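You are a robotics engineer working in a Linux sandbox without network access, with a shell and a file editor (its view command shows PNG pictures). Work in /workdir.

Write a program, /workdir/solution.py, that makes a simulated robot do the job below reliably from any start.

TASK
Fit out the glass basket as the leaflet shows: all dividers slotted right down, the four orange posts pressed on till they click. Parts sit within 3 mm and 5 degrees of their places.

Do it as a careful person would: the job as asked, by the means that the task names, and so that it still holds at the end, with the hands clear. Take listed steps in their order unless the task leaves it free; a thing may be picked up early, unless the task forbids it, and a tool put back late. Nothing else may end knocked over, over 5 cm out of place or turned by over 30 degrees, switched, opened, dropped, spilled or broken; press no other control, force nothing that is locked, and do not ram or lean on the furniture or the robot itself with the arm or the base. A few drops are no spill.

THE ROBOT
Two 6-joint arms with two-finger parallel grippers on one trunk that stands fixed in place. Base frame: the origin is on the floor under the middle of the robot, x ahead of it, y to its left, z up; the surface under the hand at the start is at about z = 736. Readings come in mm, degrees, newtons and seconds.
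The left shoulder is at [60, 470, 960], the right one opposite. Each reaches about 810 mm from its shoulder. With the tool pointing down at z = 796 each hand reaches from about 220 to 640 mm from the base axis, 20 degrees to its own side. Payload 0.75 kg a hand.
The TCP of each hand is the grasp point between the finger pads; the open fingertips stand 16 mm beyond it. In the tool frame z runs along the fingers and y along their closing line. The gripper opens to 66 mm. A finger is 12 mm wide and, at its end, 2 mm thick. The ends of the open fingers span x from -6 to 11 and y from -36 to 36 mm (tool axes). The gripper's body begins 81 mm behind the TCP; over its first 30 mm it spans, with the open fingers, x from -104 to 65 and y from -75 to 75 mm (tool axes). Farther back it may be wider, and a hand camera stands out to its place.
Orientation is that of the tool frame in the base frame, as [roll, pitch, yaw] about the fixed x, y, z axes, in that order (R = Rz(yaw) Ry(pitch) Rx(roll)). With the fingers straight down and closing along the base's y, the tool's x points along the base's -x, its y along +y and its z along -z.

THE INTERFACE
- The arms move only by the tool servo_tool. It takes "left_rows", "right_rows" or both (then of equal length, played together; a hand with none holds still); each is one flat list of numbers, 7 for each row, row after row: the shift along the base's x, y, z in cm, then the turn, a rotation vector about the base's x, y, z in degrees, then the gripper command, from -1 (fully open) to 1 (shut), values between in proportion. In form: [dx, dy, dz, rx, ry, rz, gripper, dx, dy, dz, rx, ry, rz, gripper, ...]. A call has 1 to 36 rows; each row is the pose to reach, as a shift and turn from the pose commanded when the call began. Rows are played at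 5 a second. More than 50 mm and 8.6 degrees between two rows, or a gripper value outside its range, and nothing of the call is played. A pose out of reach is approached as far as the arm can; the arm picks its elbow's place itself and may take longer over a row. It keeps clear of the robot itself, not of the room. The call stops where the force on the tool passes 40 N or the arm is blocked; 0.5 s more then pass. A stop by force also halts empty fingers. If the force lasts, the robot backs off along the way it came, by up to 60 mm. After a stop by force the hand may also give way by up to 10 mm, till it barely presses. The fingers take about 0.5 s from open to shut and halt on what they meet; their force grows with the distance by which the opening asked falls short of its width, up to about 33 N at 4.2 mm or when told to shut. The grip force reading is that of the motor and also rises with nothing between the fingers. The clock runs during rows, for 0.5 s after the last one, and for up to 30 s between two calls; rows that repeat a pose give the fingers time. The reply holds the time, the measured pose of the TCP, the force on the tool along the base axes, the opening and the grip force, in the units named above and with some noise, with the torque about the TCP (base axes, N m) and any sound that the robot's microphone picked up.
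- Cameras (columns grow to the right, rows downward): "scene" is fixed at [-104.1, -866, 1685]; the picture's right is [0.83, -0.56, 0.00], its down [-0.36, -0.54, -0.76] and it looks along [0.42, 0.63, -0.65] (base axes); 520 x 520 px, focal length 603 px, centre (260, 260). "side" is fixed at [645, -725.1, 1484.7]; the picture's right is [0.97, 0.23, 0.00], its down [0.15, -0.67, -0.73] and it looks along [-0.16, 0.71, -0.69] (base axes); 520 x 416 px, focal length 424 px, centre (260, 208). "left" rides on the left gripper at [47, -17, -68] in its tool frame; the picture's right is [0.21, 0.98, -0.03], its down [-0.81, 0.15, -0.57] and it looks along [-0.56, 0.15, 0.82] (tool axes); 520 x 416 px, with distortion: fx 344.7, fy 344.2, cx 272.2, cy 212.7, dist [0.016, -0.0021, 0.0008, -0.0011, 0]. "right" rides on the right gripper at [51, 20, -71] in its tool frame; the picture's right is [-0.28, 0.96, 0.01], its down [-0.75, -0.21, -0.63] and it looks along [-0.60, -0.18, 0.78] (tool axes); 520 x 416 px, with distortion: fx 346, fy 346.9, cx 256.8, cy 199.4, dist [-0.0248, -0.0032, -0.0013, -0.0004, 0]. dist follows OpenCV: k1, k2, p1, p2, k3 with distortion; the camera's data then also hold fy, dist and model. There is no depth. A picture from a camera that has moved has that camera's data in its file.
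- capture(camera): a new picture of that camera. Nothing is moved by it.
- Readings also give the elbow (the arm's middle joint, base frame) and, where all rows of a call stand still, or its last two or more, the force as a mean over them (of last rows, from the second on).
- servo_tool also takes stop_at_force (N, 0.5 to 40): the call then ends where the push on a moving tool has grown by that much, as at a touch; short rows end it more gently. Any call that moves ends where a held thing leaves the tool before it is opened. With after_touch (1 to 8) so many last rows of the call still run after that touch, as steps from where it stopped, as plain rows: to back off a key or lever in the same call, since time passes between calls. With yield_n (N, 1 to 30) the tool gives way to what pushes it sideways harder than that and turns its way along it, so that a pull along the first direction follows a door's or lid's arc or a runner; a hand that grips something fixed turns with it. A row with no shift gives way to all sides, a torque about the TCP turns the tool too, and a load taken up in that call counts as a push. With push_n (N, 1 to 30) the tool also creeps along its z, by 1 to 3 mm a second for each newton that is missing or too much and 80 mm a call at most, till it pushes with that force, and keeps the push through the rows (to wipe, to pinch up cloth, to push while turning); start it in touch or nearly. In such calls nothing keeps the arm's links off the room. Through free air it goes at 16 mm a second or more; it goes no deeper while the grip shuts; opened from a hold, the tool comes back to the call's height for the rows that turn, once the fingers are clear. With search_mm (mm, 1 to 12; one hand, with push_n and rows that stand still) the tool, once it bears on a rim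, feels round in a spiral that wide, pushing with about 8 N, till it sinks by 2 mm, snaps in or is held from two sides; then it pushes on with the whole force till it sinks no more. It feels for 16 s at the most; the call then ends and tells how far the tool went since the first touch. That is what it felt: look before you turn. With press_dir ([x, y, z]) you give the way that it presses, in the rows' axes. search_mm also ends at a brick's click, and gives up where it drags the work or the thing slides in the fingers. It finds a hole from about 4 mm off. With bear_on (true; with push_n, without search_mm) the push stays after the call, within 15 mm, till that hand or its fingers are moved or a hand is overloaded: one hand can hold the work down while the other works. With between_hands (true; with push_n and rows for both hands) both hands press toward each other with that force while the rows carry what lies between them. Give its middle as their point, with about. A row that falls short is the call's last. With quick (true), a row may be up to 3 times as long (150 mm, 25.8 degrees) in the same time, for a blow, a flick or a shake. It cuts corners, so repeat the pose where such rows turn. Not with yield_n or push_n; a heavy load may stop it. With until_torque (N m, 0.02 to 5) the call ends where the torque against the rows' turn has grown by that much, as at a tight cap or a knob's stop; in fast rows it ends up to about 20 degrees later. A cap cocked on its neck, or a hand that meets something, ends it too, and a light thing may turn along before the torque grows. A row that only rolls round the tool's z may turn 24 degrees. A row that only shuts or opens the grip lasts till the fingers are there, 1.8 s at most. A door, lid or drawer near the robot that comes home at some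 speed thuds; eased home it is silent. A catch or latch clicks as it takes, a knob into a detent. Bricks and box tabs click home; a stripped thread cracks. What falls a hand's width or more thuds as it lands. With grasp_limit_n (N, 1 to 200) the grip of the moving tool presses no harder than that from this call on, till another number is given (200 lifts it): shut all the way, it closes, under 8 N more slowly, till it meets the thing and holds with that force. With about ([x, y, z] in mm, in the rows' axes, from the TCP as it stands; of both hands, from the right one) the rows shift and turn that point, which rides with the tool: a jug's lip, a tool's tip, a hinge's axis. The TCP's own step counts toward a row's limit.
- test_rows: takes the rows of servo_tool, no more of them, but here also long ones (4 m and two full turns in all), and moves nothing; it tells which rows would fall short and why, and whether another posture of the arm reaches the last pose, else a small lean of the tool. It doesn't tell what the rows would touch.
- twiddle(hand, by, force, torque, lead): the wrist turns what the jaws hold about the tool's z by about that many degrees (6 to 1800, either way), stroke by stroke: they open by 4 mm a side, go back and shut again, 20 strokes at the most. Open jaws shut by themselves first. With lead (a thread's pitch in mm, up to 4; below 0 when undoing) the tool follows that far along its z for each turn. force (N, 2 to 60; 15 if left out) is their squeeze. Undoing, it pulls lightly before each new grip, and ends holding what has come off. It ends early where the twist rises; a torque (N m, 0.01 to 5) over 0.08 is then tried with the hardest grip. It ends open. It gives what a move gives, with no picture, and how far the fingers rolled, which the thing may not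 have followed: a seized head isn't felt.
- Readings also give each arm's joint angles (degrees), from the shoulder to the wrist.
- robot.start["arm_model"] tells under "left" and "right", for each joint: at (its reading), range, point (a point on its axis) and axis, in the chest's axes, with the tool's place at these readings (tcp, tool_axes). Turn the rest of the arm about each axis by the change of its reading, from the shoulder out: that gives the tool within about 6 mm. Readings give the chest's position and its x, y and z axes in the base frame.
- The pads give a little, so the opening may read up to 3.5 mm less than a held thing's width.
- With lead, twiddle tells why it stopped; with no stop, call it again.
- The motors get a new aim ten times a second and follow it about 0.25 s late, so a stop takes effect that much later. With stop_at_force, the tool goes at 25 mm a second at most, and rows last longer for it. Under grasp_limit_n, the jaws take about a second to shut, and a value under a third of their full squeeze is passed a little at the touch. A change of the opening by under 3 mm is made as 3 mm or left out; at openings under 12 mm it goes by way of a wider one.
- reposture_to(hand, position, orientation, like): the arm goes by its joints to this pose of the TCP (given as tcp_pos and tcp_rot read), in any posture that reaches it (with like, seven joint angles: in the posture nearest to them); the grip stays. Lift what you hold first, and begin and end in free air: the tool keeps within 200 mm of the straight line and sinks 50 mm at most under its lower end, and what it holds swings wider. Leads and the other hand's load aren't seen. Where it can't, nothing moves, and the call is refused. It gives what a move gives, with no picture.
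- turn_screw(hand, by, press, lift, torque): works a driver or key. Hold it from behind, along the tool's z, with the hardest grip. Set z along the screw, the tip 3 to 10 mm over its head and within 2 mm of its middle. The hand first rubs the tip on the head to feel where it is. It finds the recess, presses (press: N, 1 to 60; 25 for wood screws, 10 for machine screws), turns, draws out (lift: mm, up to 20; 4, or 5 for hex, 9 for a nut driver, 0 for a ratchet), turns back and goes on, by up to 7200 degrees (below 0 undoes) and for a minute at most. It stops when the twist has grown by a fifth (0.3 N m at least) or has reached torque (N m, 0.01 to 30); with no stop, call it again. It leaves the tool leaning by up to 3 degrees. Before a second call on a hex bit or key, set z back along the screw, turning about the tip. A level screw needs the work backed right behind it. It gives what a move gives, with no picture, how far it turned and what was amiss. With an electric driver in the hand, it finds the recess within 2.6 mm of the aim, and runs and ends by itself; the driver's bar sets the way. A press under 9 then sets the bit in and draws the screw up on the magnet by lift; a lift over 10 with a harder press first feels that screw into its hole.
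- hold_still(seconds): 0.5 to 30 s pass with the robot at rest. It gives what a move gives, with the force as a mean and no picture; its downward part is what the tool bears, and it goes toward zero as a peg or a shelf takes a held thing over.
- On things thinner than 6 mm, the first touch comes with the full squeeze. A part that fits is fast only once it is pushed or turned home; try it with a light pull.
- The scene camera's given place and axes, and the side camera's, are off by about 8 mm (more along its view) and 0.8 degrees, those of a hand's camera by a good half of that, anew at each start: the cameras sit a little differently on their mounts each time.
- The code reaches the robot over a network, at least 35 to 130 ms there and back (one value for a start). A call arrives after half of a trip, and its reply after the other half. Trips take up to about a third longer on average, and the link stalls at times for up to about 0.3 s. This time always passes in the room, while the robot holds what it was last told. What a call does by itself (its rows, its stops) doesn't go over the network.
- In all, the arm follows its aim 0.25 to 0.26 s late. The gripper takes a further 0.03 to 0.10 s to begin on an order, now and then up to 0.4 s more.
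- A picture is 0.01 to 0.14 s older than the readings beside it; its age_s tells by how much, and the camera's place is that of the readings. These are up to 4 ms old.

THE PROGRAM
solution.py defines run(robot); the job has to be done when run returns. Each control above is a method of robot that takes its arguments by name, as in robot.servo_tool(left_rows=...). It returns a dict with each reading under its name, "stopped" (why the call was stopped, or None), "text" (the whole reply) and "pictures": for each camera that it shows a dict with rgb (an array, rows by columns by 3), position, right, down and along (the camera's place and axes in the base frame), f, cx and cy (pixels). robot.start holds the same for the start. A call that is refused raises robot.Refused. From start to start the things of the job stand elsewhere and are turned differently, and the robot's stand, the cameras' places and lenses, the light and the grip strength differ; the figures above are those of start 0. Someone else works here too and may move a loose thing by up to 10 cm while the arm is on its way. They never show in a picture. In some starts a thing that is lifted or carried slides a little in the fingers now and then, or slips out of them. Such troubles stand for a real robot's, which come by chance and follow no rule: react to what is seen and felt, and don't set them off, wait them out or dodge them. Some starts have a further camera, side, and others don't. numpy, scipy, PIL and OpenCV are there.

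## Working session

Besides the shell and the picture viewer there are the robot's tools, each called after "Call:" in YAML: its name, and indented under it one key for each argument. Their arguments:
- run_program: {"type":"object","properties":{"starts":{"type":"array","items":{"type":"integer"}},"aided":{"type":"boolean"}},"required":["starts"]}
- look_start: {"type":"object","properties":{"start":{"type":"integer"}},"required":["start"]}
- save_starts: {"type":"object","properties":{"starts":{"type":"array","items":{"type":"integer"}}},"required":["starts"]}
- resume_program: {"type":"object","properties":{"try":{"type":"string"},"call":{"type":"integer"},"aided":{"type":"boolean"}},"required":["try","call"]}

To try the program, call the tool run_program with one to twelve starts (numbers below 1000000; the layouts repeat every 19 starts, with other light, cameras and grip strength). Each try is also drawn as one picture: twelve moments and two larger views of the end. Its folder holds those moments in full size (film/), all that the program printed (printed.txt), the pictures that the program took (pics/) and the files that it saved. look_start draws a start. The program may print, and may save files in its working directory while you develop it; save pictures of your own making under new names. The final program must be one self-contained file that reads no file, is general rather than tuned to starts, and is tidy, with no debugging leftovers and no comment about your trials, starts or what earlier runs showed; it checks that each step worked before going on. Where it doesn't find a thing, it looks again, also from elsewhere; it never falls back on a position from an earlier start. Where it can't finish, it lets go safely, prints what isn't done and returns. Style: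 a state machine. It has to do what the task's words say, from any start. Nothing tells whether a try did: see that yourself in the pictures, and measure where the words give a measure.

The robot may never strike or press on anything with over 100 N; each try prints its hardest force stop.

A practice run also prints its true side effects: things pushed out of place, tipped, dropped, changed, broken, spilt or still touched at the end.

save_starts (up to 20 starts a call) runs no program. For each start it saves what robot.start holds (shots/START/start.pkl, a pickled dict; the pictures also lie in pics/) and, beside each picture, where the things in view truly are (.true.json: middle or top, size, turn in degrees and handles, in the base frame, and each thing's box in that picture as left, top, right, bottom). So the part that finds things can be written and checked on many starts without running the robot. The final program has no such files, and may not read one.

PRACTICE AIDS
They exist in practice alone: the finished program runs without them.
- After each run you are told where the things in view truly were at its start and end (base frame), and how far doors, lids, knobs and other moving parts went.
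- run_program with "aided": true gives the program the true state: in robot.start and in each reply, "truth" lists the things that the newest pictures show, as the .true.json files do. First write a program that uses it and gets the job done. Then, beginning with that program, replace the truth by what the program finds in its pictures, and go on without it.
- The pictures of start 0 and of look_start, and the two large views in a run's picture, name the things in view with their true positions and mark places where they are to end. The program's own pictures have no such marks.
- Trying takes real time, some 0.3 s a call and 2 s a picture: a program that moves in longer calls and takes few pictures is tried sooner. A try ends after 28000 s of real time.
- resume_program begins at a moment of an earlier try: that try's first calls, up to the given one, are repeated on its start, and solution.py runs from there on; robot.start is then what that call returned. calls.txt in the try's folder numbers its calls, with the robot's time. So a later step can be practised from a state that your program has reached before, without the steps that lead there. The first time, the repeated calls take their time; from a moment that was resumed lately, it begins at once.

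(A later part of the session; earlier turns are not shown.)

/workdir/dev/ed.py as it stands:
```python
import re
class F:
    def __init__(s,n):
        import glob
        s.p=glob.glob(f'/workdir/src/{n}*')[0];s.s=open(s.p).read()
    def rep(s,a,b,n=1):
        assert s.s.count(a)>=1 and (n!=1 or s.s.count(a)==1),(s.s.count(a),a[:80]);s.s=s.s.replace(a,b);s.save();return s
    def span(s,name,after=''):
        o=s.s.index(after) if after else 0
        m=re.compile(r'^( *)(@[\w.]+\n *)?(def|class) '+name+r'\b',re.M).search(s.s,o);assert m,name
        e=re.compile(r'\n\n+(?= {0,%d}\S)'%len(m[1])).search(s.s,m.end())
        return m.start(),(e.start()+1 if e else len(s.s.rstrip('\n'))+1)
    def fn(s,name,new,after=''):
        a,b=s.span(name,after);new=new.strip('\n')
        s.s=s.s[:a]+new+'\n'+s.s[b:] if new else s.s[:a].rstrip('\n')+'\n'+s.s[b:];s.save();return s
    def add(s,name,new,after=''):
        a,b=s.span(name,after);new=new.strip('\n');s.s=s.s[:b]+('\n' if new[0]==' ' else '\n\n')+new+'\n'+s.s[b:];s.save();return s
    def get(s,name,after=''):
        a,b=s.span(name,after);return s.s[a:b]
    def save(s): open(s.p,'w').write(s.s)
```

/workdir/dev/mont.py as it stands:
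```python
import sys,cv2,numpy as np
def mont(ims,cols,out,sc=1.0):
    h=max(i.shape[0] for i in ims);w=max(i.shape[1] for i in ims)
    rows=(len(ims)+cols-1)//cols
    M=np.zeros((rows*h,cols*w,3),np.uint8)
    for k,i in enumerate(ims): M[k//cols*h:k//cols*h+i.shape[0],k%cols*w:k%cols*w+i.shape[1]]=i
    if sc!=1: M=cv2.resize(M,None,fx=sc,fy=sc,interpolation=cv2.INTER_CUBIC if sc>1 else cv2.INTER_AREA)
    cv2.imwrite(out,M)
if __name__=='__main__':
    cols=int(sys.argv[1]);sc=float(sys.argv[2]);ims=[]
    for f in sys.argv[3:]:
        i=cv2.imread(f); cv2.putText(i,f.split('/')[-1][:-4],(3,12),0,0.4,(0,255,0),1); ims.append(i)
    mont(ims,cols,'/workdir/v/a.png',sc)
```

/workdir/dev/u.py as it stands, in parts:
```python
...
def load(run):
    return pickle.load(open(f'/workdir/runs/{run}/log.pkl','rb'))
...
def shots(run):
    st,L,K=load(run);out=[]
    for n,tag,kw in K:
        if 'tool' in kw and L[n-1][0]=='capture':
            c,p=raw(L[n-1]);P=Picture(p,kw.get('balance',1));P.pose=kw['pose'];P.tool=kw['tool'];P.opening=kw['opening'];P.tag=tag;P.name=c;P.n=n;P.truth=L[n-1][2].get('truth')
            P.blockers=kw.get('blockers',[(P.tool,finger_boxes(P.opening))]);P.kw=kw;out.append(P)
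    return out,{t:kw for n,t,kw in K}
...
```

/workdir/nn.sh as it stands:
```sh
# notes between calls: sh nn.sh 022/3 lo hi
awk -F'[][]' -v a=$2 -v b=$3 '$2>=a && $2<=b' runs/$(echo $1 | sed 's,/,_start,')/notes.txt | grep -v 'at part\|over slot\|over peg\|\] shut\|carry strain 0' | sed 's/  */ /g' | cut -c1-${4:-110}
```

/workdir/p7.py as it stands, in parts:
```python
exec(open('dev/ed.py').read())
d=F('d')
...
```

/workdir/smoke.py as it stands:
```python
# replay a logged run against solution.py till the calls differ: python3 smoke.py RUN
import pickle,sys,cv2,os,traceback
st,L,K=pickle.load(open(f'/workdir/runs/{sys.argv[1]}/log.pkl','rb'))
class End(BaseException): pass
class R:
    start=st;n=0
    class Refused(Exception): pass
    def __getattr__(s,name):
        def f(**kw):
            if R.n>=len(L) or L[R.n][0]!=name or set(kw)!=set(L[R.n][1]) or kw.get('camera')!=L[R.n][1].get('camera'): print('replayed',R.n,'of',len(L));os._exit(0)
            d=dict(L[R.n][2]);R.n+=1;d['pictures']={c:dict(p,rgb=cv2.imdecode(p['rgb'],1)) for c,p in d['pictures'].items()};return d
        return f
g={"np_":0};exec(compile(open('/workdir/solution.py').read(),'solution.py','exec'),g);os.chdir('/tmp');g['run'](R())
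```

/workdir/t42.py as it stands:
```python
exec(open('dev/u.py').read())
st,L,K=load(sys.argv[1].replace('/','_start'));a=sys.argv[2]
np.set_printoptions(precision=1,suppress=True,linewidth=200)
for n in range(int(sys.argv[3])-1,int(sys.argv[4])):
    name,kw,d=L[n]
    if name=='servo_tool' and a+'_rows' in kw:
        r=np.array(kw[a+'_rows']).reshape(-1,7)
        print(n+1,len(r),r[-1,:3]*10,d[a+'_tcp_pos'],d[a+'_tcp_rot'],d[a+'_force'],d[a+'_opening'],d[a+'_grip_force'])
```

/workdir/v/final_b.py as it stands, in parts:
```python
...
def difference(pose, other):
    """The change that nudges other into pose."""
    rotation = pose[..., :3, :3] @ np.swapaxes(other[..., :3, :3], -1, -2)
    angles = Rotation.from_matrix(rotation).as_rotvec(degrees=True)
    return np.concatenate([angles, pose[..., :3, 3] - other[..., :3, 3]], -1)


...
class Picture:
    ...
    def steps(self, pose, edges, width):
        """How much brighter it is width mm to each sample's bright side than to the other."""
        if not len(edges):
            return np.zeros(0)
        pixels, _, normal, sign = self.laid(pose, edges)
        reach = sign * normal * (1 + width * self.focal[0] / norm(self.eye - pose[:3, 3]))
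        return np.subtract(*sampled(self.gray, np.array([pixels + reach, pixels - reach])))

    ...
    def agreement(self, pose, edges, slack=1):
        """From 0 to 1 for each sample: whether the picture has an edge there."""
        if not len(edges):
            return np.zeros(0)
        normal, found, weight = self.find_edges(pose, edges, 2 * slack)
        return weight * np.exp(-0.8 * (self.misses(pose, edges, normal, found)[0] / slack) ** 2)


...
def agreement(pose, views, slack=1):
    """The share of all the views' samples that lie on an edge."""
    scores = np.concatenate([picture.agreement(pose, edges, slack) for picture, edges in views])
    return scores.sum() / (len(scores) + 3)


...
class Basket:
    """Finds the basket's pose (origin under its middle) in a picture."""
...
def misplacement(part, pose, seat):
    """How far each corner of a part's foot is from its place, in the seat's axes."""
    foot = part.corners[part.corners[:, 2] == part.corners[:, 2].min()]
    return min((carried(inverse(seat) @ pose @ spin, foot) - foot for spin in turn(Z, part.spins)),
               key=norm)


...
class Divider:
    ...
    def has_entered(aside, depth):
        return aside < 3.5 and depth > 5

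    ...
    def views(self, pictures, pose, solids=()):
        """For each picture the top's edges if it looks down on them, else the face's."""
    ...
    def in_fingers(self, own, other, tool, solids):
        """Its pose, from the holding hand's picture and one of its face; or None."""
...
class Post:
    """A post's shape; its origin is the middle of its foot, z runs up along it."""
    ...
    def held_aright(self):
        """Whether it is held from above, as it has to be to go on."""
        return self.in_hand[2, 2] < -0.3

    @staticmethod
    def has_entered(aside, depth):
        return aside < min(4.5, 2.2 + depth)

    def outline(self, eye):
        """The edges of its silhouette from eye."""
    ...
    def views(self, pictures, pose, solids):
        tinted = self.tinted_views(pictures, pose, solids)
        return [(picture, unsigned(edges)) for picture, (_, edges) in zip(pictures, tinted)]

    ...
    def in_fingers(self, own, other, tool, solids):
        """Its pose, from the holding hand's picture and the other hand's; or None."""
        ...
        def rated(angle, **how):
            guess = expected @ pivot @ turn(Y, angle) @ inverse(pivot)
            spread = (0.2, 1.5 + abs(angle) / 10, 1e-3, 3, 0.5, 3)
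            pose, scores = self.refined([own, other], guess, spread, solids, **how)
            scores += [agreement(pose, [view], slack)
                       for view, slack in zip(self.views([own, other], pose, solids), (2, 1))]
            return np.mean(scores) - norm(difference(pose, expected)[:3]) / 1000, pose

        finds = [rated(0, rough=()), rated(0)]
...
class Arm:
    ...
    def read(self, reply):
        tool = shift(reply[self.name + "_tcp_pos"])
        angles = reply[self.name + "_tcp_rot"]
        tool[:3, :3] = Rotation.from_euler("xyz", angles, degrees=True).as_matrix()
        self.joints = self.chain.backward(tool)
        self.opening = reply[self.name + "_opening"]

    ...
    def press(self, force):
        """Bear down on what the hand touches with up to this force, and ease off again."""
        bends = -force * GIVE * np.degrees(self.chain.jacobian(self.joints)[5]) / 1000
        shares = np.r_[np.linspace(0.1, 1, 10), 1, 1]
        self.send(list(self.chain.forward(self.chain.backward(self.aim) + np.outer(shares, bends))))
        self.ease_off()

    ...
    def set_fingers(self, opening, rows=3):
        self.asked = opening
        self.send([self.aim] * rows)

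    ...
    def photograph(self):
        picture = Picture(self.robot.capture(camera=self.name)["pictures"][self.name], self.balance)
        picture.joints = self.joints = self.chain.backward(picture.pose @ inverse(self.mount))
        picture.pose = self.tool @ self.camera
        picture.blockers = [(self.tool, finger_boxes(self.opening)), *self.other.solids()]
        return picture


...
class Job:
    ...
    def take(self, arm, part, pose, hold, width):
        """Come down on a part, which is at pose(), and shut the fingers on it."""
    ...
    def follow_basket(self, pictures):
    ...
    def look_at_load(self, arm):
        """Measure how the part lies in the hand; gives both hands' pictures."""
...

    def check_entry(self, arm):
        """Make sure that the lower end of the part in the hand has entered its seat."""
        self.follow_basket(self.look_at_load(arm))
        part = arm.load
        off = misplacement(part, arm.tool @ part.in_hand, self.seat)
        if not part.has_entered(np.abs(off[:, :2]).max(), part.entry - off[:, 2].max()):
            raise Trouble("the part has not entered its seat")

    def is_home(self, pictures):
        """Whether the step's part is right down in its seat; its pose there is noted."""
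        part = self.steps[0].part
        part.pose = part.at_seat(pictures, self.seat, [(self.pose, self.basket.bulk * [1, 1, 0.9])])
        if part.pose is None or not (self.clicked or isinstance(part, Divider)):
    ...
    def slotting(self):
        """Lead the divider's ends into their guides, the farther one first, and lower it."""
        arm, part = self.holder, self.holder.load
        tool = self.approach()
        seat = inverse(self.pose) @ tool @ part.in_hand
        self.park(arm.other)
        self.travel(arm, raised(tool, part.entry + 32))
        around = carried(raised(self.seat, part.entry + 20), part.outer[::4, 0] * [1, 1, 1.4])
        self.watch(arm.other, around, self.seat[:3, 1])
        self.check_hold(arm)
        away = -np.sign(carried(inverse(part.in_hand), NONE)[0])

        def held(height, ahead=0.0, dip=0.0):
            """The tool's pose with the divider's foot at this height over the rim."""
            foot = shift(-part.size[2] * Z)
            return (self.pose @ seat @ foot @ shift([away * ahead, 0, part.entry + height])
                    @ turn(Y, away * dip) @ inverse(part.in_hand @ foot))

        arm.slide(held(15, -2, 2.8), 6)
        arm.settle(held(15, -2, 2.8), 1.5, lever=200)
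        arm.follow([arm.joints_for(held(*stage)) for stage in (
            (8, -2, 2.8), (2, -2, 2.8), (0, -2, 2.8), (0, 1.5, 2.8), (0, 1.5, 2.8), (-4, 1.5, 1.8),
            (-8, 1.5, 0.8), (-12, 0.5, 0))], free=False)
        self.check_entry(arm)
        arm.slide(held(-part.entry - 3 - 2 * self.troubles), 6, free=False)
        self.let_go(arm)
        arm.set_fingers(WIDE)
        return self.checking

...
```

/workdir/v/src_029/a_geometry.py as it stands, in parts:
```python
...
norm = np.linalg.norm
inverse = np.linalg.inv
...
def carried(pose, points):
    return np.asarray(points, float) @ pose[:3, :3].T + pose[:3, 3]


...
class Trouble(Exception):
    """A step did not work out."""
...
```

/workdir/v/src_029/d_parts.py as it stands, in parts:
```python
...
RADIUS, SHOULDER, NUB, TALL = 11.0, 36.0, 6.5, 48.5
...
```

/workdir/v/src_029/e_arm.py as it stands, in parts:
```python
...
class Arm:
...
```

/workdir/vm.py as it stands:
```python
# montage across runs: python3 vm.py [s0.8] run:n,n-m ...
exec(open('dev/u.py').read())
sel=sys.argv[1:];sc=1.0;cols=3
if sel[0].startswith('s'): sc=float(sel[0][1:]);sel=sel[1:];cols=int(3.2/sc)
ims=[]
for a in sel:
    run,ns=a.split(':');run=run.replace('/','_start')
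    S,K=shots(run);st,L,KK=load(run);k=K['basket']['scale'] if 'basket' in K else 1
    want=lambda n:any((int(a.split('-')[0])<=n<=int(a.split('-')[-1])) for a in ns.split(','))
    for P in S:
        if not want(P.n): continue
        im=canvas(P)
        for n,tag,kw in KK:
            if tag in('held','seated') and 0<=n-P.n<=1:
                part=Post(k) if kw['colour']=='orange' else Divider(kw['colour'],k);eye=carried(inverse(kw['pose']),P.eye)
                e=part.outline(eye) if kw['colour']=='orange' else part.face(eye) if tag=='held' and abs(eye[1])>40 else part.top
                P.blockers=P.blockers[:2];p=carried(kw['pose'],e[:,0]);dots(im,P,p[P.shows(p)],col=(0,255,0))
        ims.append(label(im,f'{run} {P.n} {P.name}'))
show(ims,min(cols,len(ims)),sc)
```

```bash
cd /workdir && cat > /tmp/e.py <<'E'
exec(open('dev/ed.py').read())
F('d_').rep('''            scores += [agreement(pose, [view], slack)
                       for view, slack in zip(self.views([own, other], pose, solids), (2, 1))]
            return np.mean(scores) - norm(difference(pose, expected)[:3]) / 1000, pose
''','''            near, far = self.views([own, other], pose, solids)
            scores += [agreement(pose, [near], 2), agreement(pose, [far])]
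            score = np.average(scores, weights=[min(len(near[1]), 15), 15] * 2)
            return score - norm(difference(pose, expected)[:3]) / 1000, pose
''')
E
python3 /tmp/e.py; cat > t44.py <<'E'
exec(open('dev/u.py').read())
import re
out=[]
def note(*a): out.append(a)
for run in sys.argv[1:]:
  for d in sorted(glob.glob(f'runs/{run}*')):
    r=d[5:]
    try: S,K=shots(r);st,L,KK=load(r)
    except Exception as e: continue
    k=K['basket']['scale'];post=Post(k);P={p.n:p for p in S}
    old={int(m[1]):(float(m[2]),int(m[3])) for m in re.finditer(r'\[(\d+)\] in fingers ([\d.]+) (\d+)',open(d+'/notes.txt').read())}
    row=[]
    for n,t,kw in KK:
        if t=='held' and kw['colour']=='orange':
            own,other=P[n-1],P[n];post.in_hand=inverse(own.tool)@kw['pose']
            p=post.in_fingers(own,other,own.tool,[(kw['basket'],Basket(k).boxes)])
            e=out[-1];row.append((old[n][0],e[1],e[2],norm(e[3][:3]),norm(e[3][3:]),len(post.views([own],kw['pose'],[])[0][1])))
    row=np.array(row)
    if len(row): print(r,len(row),'old min',row[:,0].min().round(2),'new min',row[:,1].min().round(2),'wide',(row[:,2]>2).sum(),'max diff',row[:,3:5].max(0),'n',row[:,5].min(),np.median(row[:,5]))
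E
python3 t44.py 029
```

```text
029_start152 9 old min 0.79 new min 0.81 wide 0 max diff [1.05 0.4 ] n 27.0 41.0
029_start153 10 old min 0.79 new min 0.78 wide 0 max diff [0.77 0.34] n 27.0 31.5
029_start154 10 old min 0.84 new min 0.84 wide 0 max diff [0.43 0.27] n 30.0 31.0
029_start155 9 old min 0.75 new min 0.76 wide 0 max diff [0.75 0.23] n 20.0 24.0
029_start156 11 old min 0.8 new min 0.81 wide 0 max diff [1.19 0.28] n 21.0 28.0
029_start157 10 old min 0.81 new min 0.81 wide 0 max diff [0.92 0.28] n 24.0 26.5
029_start158 10 old min 0.82 new min 0.82 wide 0 max diff [0.8  0.19] n 25.0 26.0
029_start159 12 old min 0.71 new min 0.73 wide 0 max diff [0.99 0.6 ] n 29.0 30.5
029_start160 10 old min 0.82 new min 0.83 wide 0 max diff [0.84 0.14] n 24.0 27.0
029_start161 31 old min 0.69 new min 0.69 wide 4 max diff [0.73 0.25] n 14.0 14.0
029_start162 11 old min 0.6 new min 0.79 wide 0 max diff [0.76 0.59] n 2.0 2.0
029_start163 9 old min 0.77 new min 0.78 wide 0 max diff [1.08 0.68] n 37.0 39.0
```

```bash
cd /workdir && grep -n "====\|TROUBLE" runs/029_start161/notes.txt | cut -c1-120 | tail -14; grep -n "====" runs/029_start161/notes.txt | tail -1
```

```text
87:[136] ==== grey divider 4 from the left
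104:[161] ==== blue divider 1 from the front
122:[187] ==== blue divider 2 from the front
139:[217] ==== blue divider 3 from the front
156:[243] ==== blue divider 4 from the front
178:[285] ==== far left post
196:[311] ==== far right post
221:[346] TROUBLE pressing stopped in row 12 (right hand): the force on the tool passed its limit at 40 N (the readings 
242:[378] TROUBLE pressing stopped in row 12 (right hand): the force on the tool passed its limit at 40 N (the readings 
263:[410] TROUBLE pressing stopped in row 12 (right hand): the force on the tool passed its limit at 40 N (the readings 
284:[442] TROUBLE pressing stopped in row 11 (right hand): the force on the tool passed its limit at 43 N (the readings 
308:[480] TROUBLE pressing stopped in row 11 (right hand): the force on the tool passed its limit at 40 N (the readings 
329:[514] TROUBLE pressing stopped in row 12 (right hand): the force on the tool passed its limit at 42 N (the readings 
351:[549] TROUBLE pressing stopped in row 12 (right hand): the force on the tool passed its limit at 47 N (the readings 
196:[311] ==== far right post
```

```bash
cd /workdir && sh nn.sh 029/161 285 380 150; python3 t42.py 029/161 right 326 347
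```

```text
[285] basket [-0.32 -0.37 -0.13]
[285] seated 0.88 -0.04 [-0.47 -0.04 -0.6 -0.24]
[285] ==== far left post
[285] plan 0.17 left [ 1.93 0. 27.8 ] 25.00 [500.45 462.54 738.38]
[289] post followed 0.96 [-0. 0. -0. 0.76 -0.57 0.01]
[299] in fingers 0.87 2 [-0. 0.01 0. -1.62 0.17 0.98]
[299] basket [-0.01 0.12 0.46]
[304] in fingers 0.82 2 [ 0.01 0.53 0. -1.43 0.11 0.42]
[304] basket [-0.06 -0.19 -0.28]
[304] entry [1.74 0.72] -2.22 -2.17
[305] REPLY {'heard': 'snap'}
[305] press 22 [6.3, -0.1, 18.3]
[311] basket [ 0.3 -0.91 0.04]
[311] seated 0.96 0.44 [0.96 0.96] [-0.05 -0.16]
[311] ==== far right post
[311] plan 1.18 right [-0.49 0. 28.11] 50.00 [ 622.19 -200.9 738.18]
[315] post followed 0.96 [ 0. 0. -0. 0.36 -0.29 -0.01]
[317] settle 1 [-2.39 2.11 0.44]
[331] in fingers 0.87 2 [ 0.01 0.09 -0. 0.58 -0.08 -0.1 ]
[331] basket [-0.12 1.08 -0.53]
[333] settle 1 [1.19 1.3 5.03]
[337] in fingers 0.87 2 [ 0.02 0.89 -0. -0.25 -0.03 0.01]
[337] basket [ 0. -0.07 0.1 ]
[337] entry [0.88 2.25] -0.97 -0.95
[338] press 22 [3.6, 1.4, 20.3]
[341] in fingers 0.79 2 [-0.01 -1.14 0. 1. 0. 3.16]
[341] basket [ 0.5 -1.59 -0.26]
[341] entry [0.25 1.38] -11.47 -11.39
[342] press 34 [3.3, 1.5, 28.8]
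[345] in fingers 0.78 2 [-0. -0.91 0. 0.07 0.02 6.34]
[345] basket [-0.42 0.54 -0.09]
[345] entry [1.05 0.78] -7.95 -7.70
[346] REPLY {'stopped': 'stopped in row 12 (right hand): the force on the tool passed its limit at 40 N (the readings are from after the stop); the co
[346] TROUBLE pressing stopped in row 12 (right hand): the force on the tool passed its limit at 40 N (the readings are from after the stop); the comm
[359] is_at 1.60 [(1482, 0.63), (642, 0.93), (686, 0.95)]
[359] basket [-0.41 -1.05 -0.07]
[365] in fingers 0.82 2 [-0. 0.55 -0. -0.02 0.02 0.27]
[365] basket [ 0.1 0.47 -1.02]
[369] in fingers 0.80 2 [ 0.01 0.24 -0. -0.03 -0.08 -0.08]
[369] basket [ 0.2 -0.35 0.01]
[369] entry [0.16 0.77] -1.87 -1.79
[370] press 22 [-2.8, -2.1, 24.7]
[373] in fingers 0.70 18 [-0. -0.05 -0. 0.47 -0.01 0.02]
[373] basket [-0.24 -0.51 -0.18]
[373] entry [0.84 0.33] -11.80 -11.63
[374] press 34 [3.0, 6.0, 34.8]
[377] in fingers 0.71 18 [-0. 0.12 0. -0.1 0.09 0.03]
[377] basket [-0.19 -0.28 -0.52]
[377] entry [0.95 0.43] -11.75 -11.62
[378] REPLY {'stopped': 'stopped in row 12 (right hand): the force on the tool passed its limit at 40 N (the readings are from after the stop); the co
[378] TROUBLE pressing stopped in row 12 (right hand): the force on the tool passed its limit at 40 N (the readings are from after the stop); the comm
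326 8 [ -0.9   0.1 110.7] [623.2, -203.6, 899.4] [178.3, 49.3, -123.3] [-1.8, -0.7, -3.9] 19.2 33.3
327 10 [-34.6 210.9 -21.9] [589.7, 6.0, 899.2] [179.0, 49.9, -129.6] [-9.0, -7.4, 0.2] 19.2 32.9
328 3 [  1.7  -4.1 -44.4] [591.4, 5.7, 861.7] [179.3, 50.4, -129.5] [1.2, 1.5, 2.1] 19.2 33.0
332 3 [  0.7  -1.5 -15. ] [593.2, 4.2, 847.2] [178.7, 50.7, -130.3] [2.4, 2.4, 1.4] 19.2 33.1
333 1 [-1.5  2.5 12.6] [590.6, 3.0, 841.7] [179.0, 50.3, -129.5] [8.7, 6.3, -0.7] 19.2 33.3
334 1 [ 4.4  4.3 27.6] [592.0, 4.1, 847.0] [178.4, 50.6, -130.7] [-1.6, -1.4, -3.6] 19.2 32.4
335 3 [ -4.2  -3.4 -49.1] [592.2, 6.7, 840.5] [179.0, 51.4, -130.0] [-2.4, -2.6, 5.9] 19.2 33.2
338 12 [-17.8 -12.4 -68. ] [591.1, 3.9, 826.6] [178.6, 50.2, -130.3] [3.6, 1.4, 20.3] 19.2 33.1
339 3 [20.1 13.7 77.8] [591.1, 4.2, 827.0] [178.7, 50.1, -130.5] [-7.3, -4.4, -0.8] 19.2 32.4
342 12 [ -28.3  -19.8 -103.9] [590.2, 2.6, 819.7] [178.6, 49.7, -129.9] [3.3, 1.5, 28.8] 18.2 33.0
343 3 [27.7 18.7 96.9] [591.3, 4.4, 824.3] [178.5, 50.0, -129.9] [-8.6, -6.4, 0.2] 18.2 32.7
346 12 [ -42.1  -29.9 -138.1] [590.9, 3.9, 820.1] [178.8, 49.9, -129.4] [-0.7, -0.2, 4.0] 18.2 33.4
```

```bash
cd /workdir && cat > /tmp/e.py <<'E'
exec(open('dev/ed.py').read())
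f=F('f_')
f.fn('check_entry','''
    def check_entry(self, arm):
        """Make sure that the part in the hand has entered its seat; gives by how much."""
        self.follow_basket(self.look_at_load(arm))
        part = arm.load
        off = misplacement(part, arm.tool @ part.in_hand, self.seat)
        depth = part.entry - off[:, 2].max()
        note('entry', np.abs(off[:, :2]).max(0), off[:, 2].min() - part.entry, off[:, 2].max() - part.entry)
        if not part.has_entered(np.abs(off[:, :2]).max(), depth):
            raise Trouble("the part has not entered its seat")
        return depth
''')
f.rep('''                self.check_entry(arm)
                arm.press(force)
''','''                if self.check_entry(arm) > 6 and arm.load.held_too_low:
                    return self.regripping
                arm.press(force)
''')
f.add('pressing','''
    def regripping(self):
        """Take the post on its peg by its nub, so that the fingers can bear on its shoulder."""
        arm, post = self.holder, self.steps[0].part
        hold = inverse(self.seat) @ arm.tool
        hold[:3, 3] = (SHOULDER * post.scale + 5) * Z - hold[:3, :3] @ [3 - 5 * hold[2, 0], 0, 16]
        arm.set_fingers(38)
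        arm.load = None
        self.is_home([arm.photograph(), arm.other.photograph()])
        if post.pose is None:
            raise Trouble("the post is not on its peg")
        self.take(arm, post, lambda: post.pose, hold, 2 * NUB * post.scale)
        return self.pressing
''')
d=F('d_')
d.rep('''        return self.in_hand[2, 2] < -0.3
''','''        return self.in_hand[2, 2] < -0.3

    @property
    def held_too_low(self):
        """Whether the fingertips are so near its foot that they may land on the basket first."""
        return carried(inverse(self.in_hand), [[-4, 0, 16], [10, 0, 16]])[:, 2].min() < 7
''')
E
python3 /tmp/e.py; cat > t45.py <<'E'
exec(open('dev/u.py').read())
for d in sorted(glob.glob(f'runs/{sys.argv[1]}*')):
    st,L,KK=load(d[5:]);T={n:kw['tool'] for n,t,kw in KK if t=='shot'}
    print(d[-3:],' '.join('%.0f'%carried(inverse(kw['pose'])@T[n-1],[[-4,0,16],[10,0,16]])[:,2].min() for n,t,kw in KK if t=='held' and kw['colour']=='orange'))
E
python3 t45.py 029; python3 t45.py 025; sed -n 68,82p src/a_geometry.py; grep -n "far left post" runs/029_start1{52,53,61,62}/notes.txt; ls dev
```

```text
152 9 8 10 10 13 12 12 11 10
153 8 8 7 6 9 8 8 8 7 7
154 9 9 10 10 10 10 10 10 10 10
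155 10 10 10 9 9 10 9 10 10
156 8 8 9 9 9 8 8 11 9 10 8
157 9 9 10 10 10 10 9 9 8 8
158 10 10 12 12 10 10 10 10 11 12
159 9 10 10 10 11 11 11 10 9 9 9 9
160 8 8 8 8 9 9 8 8 7 7
161 7 7 8 8 5 -1 -1 -1 -1 -1 -2 -1 -2 -1 -2 -1 -1 -2 -2 -2 -2 -2 -2 -2 -2 -1 -2 -2 -2 -2 -2
162 10 10 11 11 11 11 9 9 9 8 9
163 9 9 10 11 8 8 10 10 10
124 11 11 9 9 10 9 10 10 10
125 9 9 10 10 9 8 10 9 9
126 9 9 9 11 11 10 10 10 10
127 11 11 10 10 10 10 10 10 10 11
128 9 9 8 8 10 9 9 9 8
129 9 9 10 10 9 9 9 10 10
130 8 8 10 10 11 10 11 10 10
131 8 7 7 7 9 9 9 8 8
132 10 10 12 11 11 12 11 10 9 9
133 10 10 9 9 10 10 12 12
134 11 11 7 7 8 7 9 9
135 11 11 10 11 12 12 11 11 10 10 10
    return shift(height * Z) @ pose


def backed(tool, distance):
    """A hand's pose drawn back as steeply as can be without a shift along its closing line."""
    way = Z - tool[2, 1] * tool[:3, 1]
    return shift(distance * way / norm(way)) @ tool


def hand_pose(point, yaw=0, lean=0):
    """Fingers down at point, closing across the heading yaw, tips leaning toward it."""
    return shift(point) @ turn(Z, yaw) @ turn(Y, 180 - lean)


def clearance(points, solids):
runs/029_start152/notes.txt:182:[280] ==== far left post
runs/029_start153/notes.txt:174:[258] ==== far left post
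runs/029_start153/notes.txt:180:[274] ==== far left post
runs/029_start161/notes.txt:178:[285] ==== far left post
runs/029_start162/notes.txt:183:[295] ==== far left post
base0.py
drop1.py
drop2.py
drop3.py
ed.py
g0.py
g1.py
kin0.py
miss.py
miss2.py
mont.py
pv.py
rec.py
u.py
util.py
x1.py
```

```bash
cd /workdir && sed -i 's/\[10, 0, 16\]\])\[:, 2\].min() < 7/[10, 0, 16]])[:, 2].min() < 5.5/' src/d_parts.py && cat > dev/nub.py <<'E'


# ---- harness: posts only; each is first pressed lightly, then taken by its nub ----
_ls=leaflet_steps
def leaflet_steps(scale): return _ls(scale)[8:]
_low=lambda s:carried(inverse(s.in_hand), [[-4, 0, 16], [10, 0, 16]])[:, 2].min() < 25
Post.held_too_low=property(_low)
_press=Arm.press
def press(self,force): _press(self,min(force,9+force/10) if _low(self.load) else force)
Arm.press=press
E
sh mk.sh dev/nub.py && timeout 200 python3 -u smoke.py 029_start152 2>&1 | tail -3 | cut -c1-200
```

```text
replayed 60 of 428
```

Call:
run_program:
  starts: [161,162,153,131]
  aided: true

```text
start 161: the program ran to its end; ended at 832 s after 523 calls; force stops 1, the hardest at 41 N; side effects: none; picture: runs/030_start161/film.png
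truly, at the start (base frame, mm): beige glass basket middle [419.0, 140.0, 775.0], turned -82.0 degrees; grey divider middle [379.0, 539.0, 766.0], turned -179.0 degrees; blue divider middle [507.0, -118.0, 766.0], turned 178.0 degrees; grey divider middle [381.0, 487.0, 766.0], turned -179.0 degrees; blue divider middle [505.0, -170.0, 766.0], turned 178.0 degrees; grey divider middle [382.0, 436.0, 766.0], turned -179.0 degrees; blue divider middle [504.0, -221.0, 766.0], turned 178.0 degrees; grey divider middle [383.0, 385.0, 766.0], turned -179.0 degrees; blue divider middle [502.0, -272.0, 766.0], turned 178.0 degrees; orange stacking post middle [262.0, 459.0, 761.0], turned -11.0 degrees; orange stacking post middle [376.0, -190.0, 761.0], turned 74.0 degrees; orange stacking post middle [624.0, -199.0, 761.0], turned -73.0 degrees; black drain tray middle [381.0, 462.0, 746.0], turned -89.0 degrees; black drain tray middle [505.0, -195.0, 746.0], turned -92.0 degrees
truly, at the end (base frame, mm): beige glass basket middle [379.0, 136.0, 775.0], turned -82.0 degrees; grey divider middle [379.0, 539.0, 766.0], turned -179.0 degrees; blue divider middle [506.0, -121.0, 766.0], turned 179.0 degrees; grey divider middle [381.0, 487.0, 766.0], turned -179.0 degrees; blue divider middle [505.0, -172.0, 766.0], turned 179.0 degrees; grey divider middle [382.0, 436.0, 766.0], turned -179.0 degrees; blue divider middle [506.0, -226.0, 766.0], turned 179.0 degrees; grey divider middle [383.0, 385.0, 766.0], turned -179.0 degrees; blue divider middle [502.0, -275.0, 766.0], turned 179.0 degrees; orange stacking post middle [508.0, 309.0, 825.0], turned 76.0 degrees; orange stacking post middle [375.0, -195.0, 761.0], turned 74.0 degrees; orange stacking post middle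 [500.0, 464.0, 761.0], turned 60.0 degrees; orange stacking post middle [623.0, -201.0, 761.0], turned -73.0 degrees; black drain tray middle [381.0, 462.0, 746.0], turned -89.0 degrees; black drain tray middle [504.0, -198.0, 746.0], turned -91.0 degrees; new white cartridge middle [589.0, -399.0, 771.0], turned -82.0 degrees
picking: the part is no longer where it was
picking: the part is no longer where it was
pressing: stopped in row 12 (left hand): the force on the tool passed its limit at 41 N (the readings are from after the stop); the commanded pose is now the measured one
picking: the part is no longer where it was
picking: the part is no longer where it was
picking: something is in the way
picking: something is in the way
picking: something is in the way
picking: something is in the way
picking: something is in the way
Not done: far right post
Not done: near left post
Not done: near right post

start 162: the program ran to its end; ended at 552 s after 305 calls; force stops 0; side effects: glassrack base hangs over the edge; picture: runs/030_start162/film.png
truly, at the start (base frame, mm): beige glass basket middle [536.0, 31.0, 788.0], turned -98.0 degrees; grey divider middle [600.0, 448.0, 779.0], turned 167.0 degrees; blue divider middle [520.0, -232.0, 779.0], turned 176.0 degrees; grey divider middle [588.0, 393.0, 779.0], turned 167.0 degrees; blue divider middle [515.0, -302.0, 779.0], turned -180.0 degrees; grey divider middle [575.0, 339.0, 779.0], turned 167.0 degrees; blue divider middle [515.0, -358.0, 779.0], turned 0.0 degrees; grey divider middle [563.0, 285.0, 779.0], turned 167.0 degrees; blue divider middle [516.0, -414.0, 779.0], turned 0.0 degrees; orange stacking post middle [456.0, 395.0, 773.0], turned -98.0 degrees; orange stacking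 post middle [386.0, -331.0, 773.0], turned -90.0 degrees; orange stacking post middle [707.0, 337.0, 773.0], turned -15.0 degrees; orange stacking post middle [644.0, -329.0, 773.0], turned -54.0 degrees; black drain tray middle [515.0, -330.0, 757.0], turned -90.0 degrees
truly, at the end (base frame, mm): beige glass basket middle [449.0, 48.0, 788.0], turned -97.0 degrees; grey divider middle [600.0, 448.0, 779.0], turned 167.0 degrees; blue divider middle [520.0, -232.0, 779.0], turned 176.0 degrees; grey divider middle [588.0, 393.0, 779.0], turned 167.0 degrees; blue divider middle [515.0, -302.0, 779.0], turned -180.0 degrees; grey divider middle [575.0, 339.0, 779.0], turned 167.0 degrees; blue divider middle [515.0, -358.0, 779.0], turned 0.0 degrees; grey divider middle [563.0, 285.0, 779.0], turned 167.0 degrees; blue divider middle [516.0, -414.0, 779.0], turned 0.0 degrees; orange stacking post middle [456.0, 395.0, 773.0], turned -98.0 degrees; orange stacking post middle [386.0, -331.0, 773.0], turned -90.0 degrees; orange stacking post middle [707.0, 337.0, 773.0], turned -15.0 degrees; orange stacking post middle [644.0, -329.0, 773.0], turned -54.0 degrees; black drain tray middle [515.0, -330.0, 757.0], turned -90.0 degrees; black drain tray middle [581.0, 366.0, 757.0], turned -103.0 degrees; new white cartridge middle [585.0, -512.0, 781.0], turned -96.0 degrees
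choosing: no part is in reach for the far left post
choosing: a part is missing
choosing: no part is in reach for the far left post
choosing: no part is in reach for the far left post
choosing: no part is in reach for the far left post
choosing: no part is in reach for the far left post
choosing: no part is in reach for the far left post
Not done: far left post
Not done: far right post
Not done: near left post
Not done: near right post

start 153: the program ran to its end; ended at 481 s after 288 calls; force stops 0; side effects: none; picture: runs/030_start153/film.png
truly, at the start (base frame, mm): beige glass basket middle [532.0, -30.0, 789.0], turned -105.0 degrees; grey divider middle [570.0, 358.0, 781.0], turned 164.0 degrees; blue divider middle [542.0, 261.0, 781.0], turned 165.0 degrees; grey divider middle [556.0, 310.0, 781.0], turned 164.0 degrees; blue divider middle [414.0, -303.0, 781.0], turned 175.0 degrees; grey divider middle [416.0, -267.0, 781.0], turned -4.0 degrees; blue divider middle [410.0, -353.0, 781.0], turned 175.0 degrees; grey divider middle [529.0, 213.0, 781.0], turned 164.0 degrees; blue divider middle [405.0, -403.0, 781.0], turned 175.0 degrees; orange stacking post middle [438.0, 317.0, 775.0], turned 41.0 degrees; orange stacking post middle [313.0, -318.0, 775.0], turned 29.0 degrees; orange stacking post middle [661.0, 254.0, 775.0], turned 21.0 degrees; orange stacking post middle [542.0, -339.0, 775.0], turned -31.0 degrees; black drain tray middle [412.0, -328.0, 760.0], turned -95.0 degrees; black drain tray middle [549.0, 286.0, 760.0], turned -106.0 degrees
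truly, at the end (base frame, mm): beige glass basket middle [532.0, -30.0, 789.0], turned -105.0 degrees; grey divider middle [570.0, 358.0, 781.0], turned 164.0 degrees; blue divider middle [542.0, 261.0, 781.0], turned 165.0 degrees; grey divider middle [556.0, 310.0, 781.0], turned 164.0 degrees; blue divider middle [414.0, -303.0, 781.0], turned 175.0 degrees; grey divider middle [416.0, -267.0, 781.0], turned -4.0 degrees; blue divider middle [410.0, -353.0, 781.0], turned 175.0 degrees; grey divider middle [529.0, 213.0, 781.0], turned 164.0 degrees; blue divider middle [405.0, -403.0, 781.0], turned 175.0 degrees; orange stacking post middle [438.0, 317.0, 775.0], turned 41.0 degrees; orange stacking post middle [313.0, -318.0, 775.0], turned 29.0 degrees; orange stacking post middle [661.0, 254.0, 775.0], turned 21.0 degrees; orange stacking post middle [542.0, -339.0, 775.0], turned -31.0 degrees; black drain tray middle [412.0, -328.0, 760.0], turned -95.0 degrees; new white cartridge middle [465.0, -577.0, 786.0], turned -102.0 degrees; black drain tray middle [549.0, 286.0, 760.0], turned -106.0 degrees
choosing: no part is in reach for the far left post
choosing: no part is in reach for the far left post
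choosing: no part is in reach for the far left post
choosing: no part is in reach for the far left post
choosing: no part is in reach for the far left post
choosing: no part is in reach for the far left post
choosing: no part is in reach for the far left post
Not done: far left post
Not done: far right post
Not done: near left post
Not done: near right post

start 131: the program ran to its end; ended at 1113 s after 706 calls; force stops 0; side effects: none; picture: runs/030_start131/film.png
truly, at the start (base frame, mm): beige glass basket middle [452.0, -24.0, 785.0], turned -85.0 degrees; grey divider middle [459.0, 433.0, 777.0], turned -171.0 degrees; blue divider middle [486.0, -285.0, 777.0], turned -167.0 degrees; grey divider middle [465.0, 408.0, 777.0], turned -171.0 degrees; blue divider middle [492.0, -336.0, 777.0], turned -171.0 degrees; grey divider middle [472.0, 343.0, 777.0], turned -171.0 degrees; blue divider middle [506.0, -399.0, 777.0], turned -171.0 degrees; grey divider middle [480.0, 293.0, 777.0], turned 19.0 degrees; blue divider middle [513.0, -449.0, 777.0], turned -171.0 degrees; orange stacking post middle [346.0, 358.0, 771.0], turned 27.0 degrees; orange stacking post middle [386.0, -392.0, 771.0], turned -25.0 degrees; orange stacking post middle [585.0, 387.0, 771.0], turned 95.0 degrees; orange stacking post middle [618.0, -356.0, 771.0], turned -148.0 degrees; black drain tray middle [502.0, -374.0, 756.0], turned -81.0 degrees
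truly, at the end (base frame, mm): beige glass basket middle [454.0, -20.0, 785.0], turned -83.0 degrees; grey divider middle [460.0, 429.0, 764.0], turned -171.0 degrees; blue divider middle [473.0, -263.0, 756.0], turned -169.0 degrees; grey divider middle [462.0, 424.0, 765.0], turned -171.0 degrees; blue divider middle [487.0, -329.0, 763.0], turned -169.0 degrees; grey divider middle [472.0, 343.0, 777.0], turned -171.0 degrees; blue divider middle [506.0, -411.0, 777.0], turned -169.0 degrees; grey divider middle [480.0, 293.0, 777.0], turned 19.0 degrees; blue divider middle [515.0, -460.0, 777.0], turned -169.0 degrees; orange stacking post middle [586.0, 148.0, 835.0], turned 64.0 degrees; orange stacking post middle [286.0, 113.0, 835.0], turned 109.0 degrees; orange stacking post middle [585.0, 387.0, 771.0], turned 95.0 degrees; orange stacking post middle [622.0, -152.0, 835.0], turned -47.0 degrees; black drain tray middle [468.0, 368.0, 756.0], turned -81.0 degrees; black drain tray middle [501.0, -384.0, 756.0], turned -79.0 degrees; new white cartridge middle [599.0, -511.0, 782.0], turned -86.0 degrees
picking: the part is no longer where it was
picking: the part is no longer where it was
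picking: the part is no longer where it was
picking: the part is no longer where it was
picking: the fingers missed the part
regripping: the fingers missed the part
choosing: no part is in reach for the near right post
choosing: no part is in reach for the near right post
choosing: no part is in reach for the near right post
choosing: no part is in reach for the near right post
choosing: no part is in reach for the near right post
choosing: no part is in reach for the near right post
choosing: no part is in reach for the near right post
Not done: near right post
```

```bash
cd /workdir && for r in 161 131; do echo == $r; grep "entry\|press\|seated\|shut\|at part\|in fingers\|TROUBLE\|heard\|plan" runs/030_start$r/notes.txt | sed 's/  */ /g' | cut -c1-100 | head -75; done
```

```text
== 161
[57] plan 1.18 left [ 3.24 0. 27.11] 10.00 [261.83 458.85 738.65]
[61] TROUBLE picking the part is no longer where it was 
[116] plan 1.08 left [ 3.24 0. 27.11] 10.00 [262.23 458.15 738.6 ]
[120] TROUBLE picking the part is no longer where it was 
[159] plan 1.08 left [ 3.24 0. 27.11] 10.00 [262.34 458.45 738.62]
[166] at part [-0.04 -0.02 -0.14 0.69 -0.41 -0.84]
[167] shut 19.80 [-0.04 -0.02 0.06 0.79 -0.5 -0.84]
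[174] in fingers 0.85 2 [ 0. -0.2 -0. -0.05 0.2 -0.1 ]
[181] in fingers 0.84 2 [ 0.01 0.91 -0. -0.75 0.13 0.07]
[181] entry [1.17 1.24] -1.50 -1.44
[182] press 11.20 [3.6, 1.4, 9.8]
[185] in fingers 0.84 2 [ 0. 0.35 -0. 0.26 0.18 0.46]
[185] entry [0.18 0.39] -12.43 -11.92
[188] seated 0.96 2.56 [0.96 0.88] [-0.78 0.19]
[192] at part [-0.08 0.34 -0.27 0.27 -0.84 -0.5 ]
[193] shut 11.80 [-0.13 0.47 -0.19 -0.23 -1.04 -0.5 ]
[195] in fingers 0.91 2 [ 0.04 -0.24 -0. 1.54 0.41 -0.75]
[195] entry [0.45 0.05] -11.61 -11.53
[196] press 22 [5.7, 1.2, 14.0]
[199] in fingers 0.85 2 [-0.05 -2.45 -0. 1.96 -1.53 0.33]
[199] entry [0.17 0.35] -12.14 -11.29
[200] press 34 [7.5, -3.2, 24.0]
[203] in fingers 0.88 2 [-0.05 -1.95 0. 1.09 -0.81 2.12]
[203] entry [0.36 0.31] -12.55 -10.91
[204] TROUBLE pressing stopped in row 12 (left hand): the force on the tool passed its limit at 41 N
[223] in fingers 0.89 2 [-0.05 -1.8 0. 0.31 -0.57 0.96]
[228] in fingers 0.89 2 [-0.03 -0.72 -0. -0.13 0.14 -0.3 ]
[228] entry [0.15 0.08] -6.72 -6.47
[229] REPLY {'heard': 'snap'}
[229] press 22 [6.2, -1.9, 23.6]
[235] seated 0.96 0.61 [0.96 0.96] [0.27 0.11]
[235] plan 9.89 right [ 0.98 0. 28.05] 35.00 [ 374.9 -190.98 738.6 ]
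[239] TROUBLE picking the part is no longer where it was 
[278] plan 10.75 right [ 0.98 0. 28.05] 35.00 [ 374.74 -191.38 738.67]
[281] TROUBLE picking the part is no longer where it was 
[320] plan 10.04 right [ 0.98 0. 28.05] 35.00 [ 374.61 -190.97 738.57]
[327] TROUBLE picking something is in the way 
[367] plan 10.03 right [ 0.98 0. 28.05] 35.00 [ 374.47 -192.28 738.62]
[375] TROUBLE picking something is in the way 
[415] plan 10.96 right [ 0.98 0. 28.05] 35.00 [ 374.6 -193.14 738.5 ]
[422] TROUBLE picking something is in the way 
[462] plan 11.08 right [ 0.98 0. 28.05] 35.00 [ 373.97 -194.59 738.69]
[471] TROUBLE picking something is in the way 
[511] plan 10.05 right [ 0.98 0. 28.05] 35.00 [ 373.66 -195.85 738.65]
[518] TROUBLE picking something is in the way 
== 131
[71] plan 4.30 left [ 1.93 0. 27.51] 25.00 [352.56 353.23 750.22]
[75] TROUBLE picking the part is no longer where it was 
[114] plan 3.98 left [ 1.93 0. 27.51] 25.00 [352.67 353.3 750.24]
[118] TROUBLE picking the part is no longer where it was 
[157] plan 4.81 left [ 1.93 0. 27.51] 25.00 [352.67 353.13 750.09]
[164] at part [-0.02 0.31 0.29 0.17 0.36 -0.98]
[165] shut 19.60 [-0.26 0.43 0.4 -0.23 0.59 -0.92]
[172] in fingers 0.88 2 [-0.01 -0.06 0. -0.22 0.15 -0.11]
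[176] in fingers 0.87 2 [-0.01 -0.17 0. 0.01 -0. -0.03]
[176] entry [0.4 0.18] -8.19 -8.10
[179] seated 0.96 1.47 [0.96 0.88] [0.06 0.36]
[184] at part [ 0.03 0.14 0.08 -0.77 -0.23 -0.92]
[185] shut 12.00 [ 0.03 0.14 0.09 -1.06 0.08 -0.82]
[187] in fingers 0.91 2 [ 0.05 -0.83 0. 1.08 -0.13 -0.54]
[187] entry [0.19 0.09] -11.94 -11.70
[188] REPLY {'heard': 'snap'}
[188] press 22 [8.4, -4.6, 17.2]
[194] seated 0.96 0.34 [0.96 0.96] [0.05 0.2 ]
[194] plan 17.02 right [ 2.83 0. 27.1 ] 15.00 [ 383.7 -395.99 750.18]
[198] TROUBLE picking the part is no longer where it was 
[237] plan 16.96 right [ 2.83 0. 27.1 ] 15.00 [ 383.26 -396.13 750.21]
[240] TROUBLE picking the part is no longer where it was 
[279] plan 17.25 right [ 2.83 0. 27.1 ] 15.00 [ 383.27 -396. 750.18]
[287] at part [ 0.11 0.33 -0.64 -0.88 -1.44 -0.97]
[288] shut 14.80 [ 0.05 0.46 -0.51 -1.18 -1.77 -1.26]
[288] TROUBLE picking the fingers missed the part 
[328] plan 4.29 right [ 0.49 0. 27.83] 40.00 [ 614.63 -368.59 750.11]
[337] at part [ 0.12 -0.17 -0.08 0.77 0.62 0.13]
[338] shut 19.80 [ 0.11 -0.04 -0.05 0.36 0.81 -0.18]
[345] in fingers 0.83 2 [-0.01 0.11 0. 0.85 0.19 1.33]
[349] in fingers 0.83 2 [-0.03 -0.52 -0. -0.02 -0.08 -0.1 ]
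[349] entry [0.33 0.41] -7.25 -7.16
[352] seated 0.96 1.87 [0.96 0.95] [ 0.64 -0.41]
[355] at part [ 0.07 0.35 -0.14 -0.31 0.33 -1.65]
[356] shut 0.00 [ 0.24 0.06 -0.06 -0.02 0.67 0.83]
[356] TROUBLE regripping the fingers missed the part 
[397] seated 0.96 1.31 [0. 0. 0. 0. 0.96 0.96 0.96 0.96] [0.82 0.09]
[402] at part [-0.08 -0.12 0.09 0.73 0.34 -0.92]
[403] shut 19.20 [-0.43 -0.2 0.18 0.68 0.2 -0.99]
[406] in fingers 0.79 2 [-0. -0.24 0. -0.39 0.16 0.21]
[406] entry [1.01 0.12] -11.61 -11.48
[409] seated 0.96 2.39 [0.96 0.84] [1.14 0.23]
[411] at part [-0.09 0.12 0.07 -0.49 -0.24 0.7 ]
[412] shut 11.80 [-0.09 0.12 0.07 -0.39 -0.24 0.5 ]
[414] in fingers 0.87 2 [-0.01 -0.04 0. -0.83 -0.51 -0.71]
[414] entry [0.05 0.3 ] -11.60 -11.58
[415] REPLY {'heard': 'snap'}
[415] press 22 [-0.1, 0.2, 20.1]
[421] seated 0.96 1.12 [0.96 0.96] [ 0.01 -0.09]
[437] plan 1.29 right [ 1.46 0. 27.66] 30.00 [ 378.48 -408.86 750.18]
[445] at part [-0.06 0.03 -0.08 -0.21 -0.21 -0.78]
[446] shut 19.80 [-0.12 0.1 -0.13 -0.61 -0.11 -0.98]
[453] in fingers 0.80 2 [-0.02 0.78 0. 0.51 0.12 0.98]
[459] in fingers 0.86 2 [-0.02 0.42 0. 0.03 -0.03 -0.24]
[459] entry [0.36 0.06] -7.65 -7.57
[462] seated 0.96 1.36 [0.96 0.86] [-0.08 -0.27]
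[464] at part [-0.02 -0. -0.03 0.07 0.28 1.82]
[465] shut 11.80 [ 0.4 -0.01 0.06 -0.33 0.73 0.48]
[467] in fingers 0.81 2 [-0.01 -1.6 0. 0.91 -0.36 1.04]
[467] entry [0.35 0.7 ] -12.07 -11.50
[468] REPLY {'heard': 'snap'}
[468] press 22 [1.7, 5.2, 20.7]
[474] seated 0.96 -0.35 [0.77 0.96] [-0.11 -0.2 ]
[474] TROUBLE choosing no part is in reach for the near right post 
[513] TROUBLE choosing no part is in reach for the near right post 
[551] TROUBLE choosing no part is in reach for the near right post 
[589] TROUBLE choosing no part is in reach for the near right post 
[627] TROUBLE choosing no part is in reach for the near right post 
[665] TROUBLE choosing no part is in reach for the near right post 
[703] TROUBLE choosing no part is in reach for the near right post 
```

```bash
cd /workdir && python3 t42.py 030/161 left 188 231; python3 t42.py 030/131 right 349 358; python3 vm.py s0.7 030/161:194-195 030/161:202-203 030/131:351-352 030/131:466-467
```

```text
189 10 [-2.7  2.8 87.9] [507.3, 310.1, 904.5] [179.1, 8.9, 158.3] [-1.5, -0.3, -3.6] 37.8 0.1
190 1 [  0.6  -1.7 -18. ] [508.9, 310.0, 905.0] [179.1, 9.1, 158.8] [-7.0, 2.5, -0.8] 37.8 0.1
191 5 [ -4.   -0.  -51.1] [512.2, 307.5, 859.1] [179.0, 9.1, 158.4] [1.9, -0.7, 2.8] 37.8 0.2
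192 1 [-0.2 -0.9 17.4] [509.3, 307.3, 857.9] [179.3, 8.6, 158.2] [5.6, -1.8, -1.7] 37.8 0.1
193 4 [0. 0. 0.] [508.8, 307.1, 857.9] [179.4, 8.5, 158.3] [8.0, -2.5, -0.3] 11.8 32.8
196 12 [-12.2   4.5 -29.8] [506.6, 308.8, 856.9] [179.1, 8.4, 158.4] [5.7, 1.2, 14.0] 11.5 32.8
197 3 [11.3 -2.4 21.6] [506.6, 308.8, 857.2] [179.1, 8.5, 158.4] [0.5, 0.2, 2.4] 11.5 32.8
200 12 [-20.3   7.4 -45. ] [506.1, 309.3, 854.5] [179.1, 8.6, 158.2] [7.5, -3.2, 24.0] 11.8 33.4
201 3 [19.9 -6.9 42.5] [505.9, 309.1, 855.0] [179.1, 8.7, 158.2] [5.8, -1.2, 4.2] 11.8 33.1
204 12 [-28.8  10.4 -59.8] [505.9, 309.2, 854.7] [179.0, 9.0, 158.3] [-3.5, 1.7, 2.3] 11.8 33.1
205 3 [0. 0. 0.] [505.9, 309.2, 854.7] [179.0, 9.0, 158.3] [-3.3, 0.9, 3.8] 11.8 33.5
208 5 [ 0.2  0.4 83.3] [506.0, 310.1, 922.5] [179.0, 8.5, 158.7] [-1.0, 0.8, -4.3] 11.8 32.8
209 12 [-173.2  202.4   59. ] [337.8, 510.7, 998.3] [178.5, 4.4, 166.5] [5.7, 0.0, 1.1] 11.8 33.3
219 12 [ 177.1 -203.1  -73.5] [507.5, 307.9, 925.4] [-178.9, 4.4, 159.4] [-7.9, 2.4, -0.6] 11.8 33.0
220 3 [ -1.8   4.8 -43.3] [511.2, 310.5, 886.6] [-178.7, 4.7, 159.3] [2.1, -1.9, 2.1] 11.8 32.7
224 3 [  4.3  -1.2 -11.6] [510.4, 312.9, 871.9] [-178.2, 3.2, 158.8] [-6.9, 3.1, -0.5] 11.8 33.3
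225 1 [-3.8 -2.7 -3.5] [510.3, 311.4, 870.9] [-178.0, 3.3, 158.8] [-2.3, 0.9, 1.1] 11.8 32.7
226 3 [ -1.1  -0.2 -13.7] [510.6, 311.0, 859.5] [-177.9, 3.1, 159.3] [2.1, -0.8, 2.5] 11.8 32.7
229 12 [-12.2   4.4 -28.9] [509.4, 310.0, 853.5] [-177.7, 2.8, 159.5] [6.2, -1.9, 23.6] 12.2 33.2
230 3 [15.3 -4.9 35.4] [509.2, 309.8, 853.7] [-177.7, 2.8, 159.4] [1.5, -2.4, 2.7] 12.2 33.1
231 3 [0. 0. 0.] [509.1, 309.4, 854.2] [-177.6, 2.9, 159.6] [1.4, -1.6, -0.9] 25.9 0.0
350 3 [0. 0. 0.] [587.0, -170.3, 847.9] [175.4, 41.2, -123.7] [1.2, 0.1, 2.3] 37.6 0.0
353 9 [  1.8  -5.  100.2] [584.6, -174.6, 918.4] [175.3, 41.0, -123.7] [-1.4, -0.4, -3.7] 37.6 0.1
354 5 [ -2.7  -2.  -76.2] [586.2, -176.6, 872.7] [174.9, 41.3, -123.9] [1.5, 1.2, 2.9] 37.6 0.1
355 1 [-0.   4.  20.1] [584.3, -175.0, 870.5] [174.6, 41.1, -124.4] [7.9, 2.7, -1.6] 37.6 0.2
356 4 [0. 0. 0.] [584.6, -174.7, 873.0] [174.8, 41.4, -124.2] [8.4, 2.1, -1.2] 0.0 18.4
358 3 [ 1.2 -0.2 -4.4] [584.3, -174.7, 872.7] [174.9, 41.4, -124.1] [-2.7, -0.9, -0.5] 0.0 19.0
```

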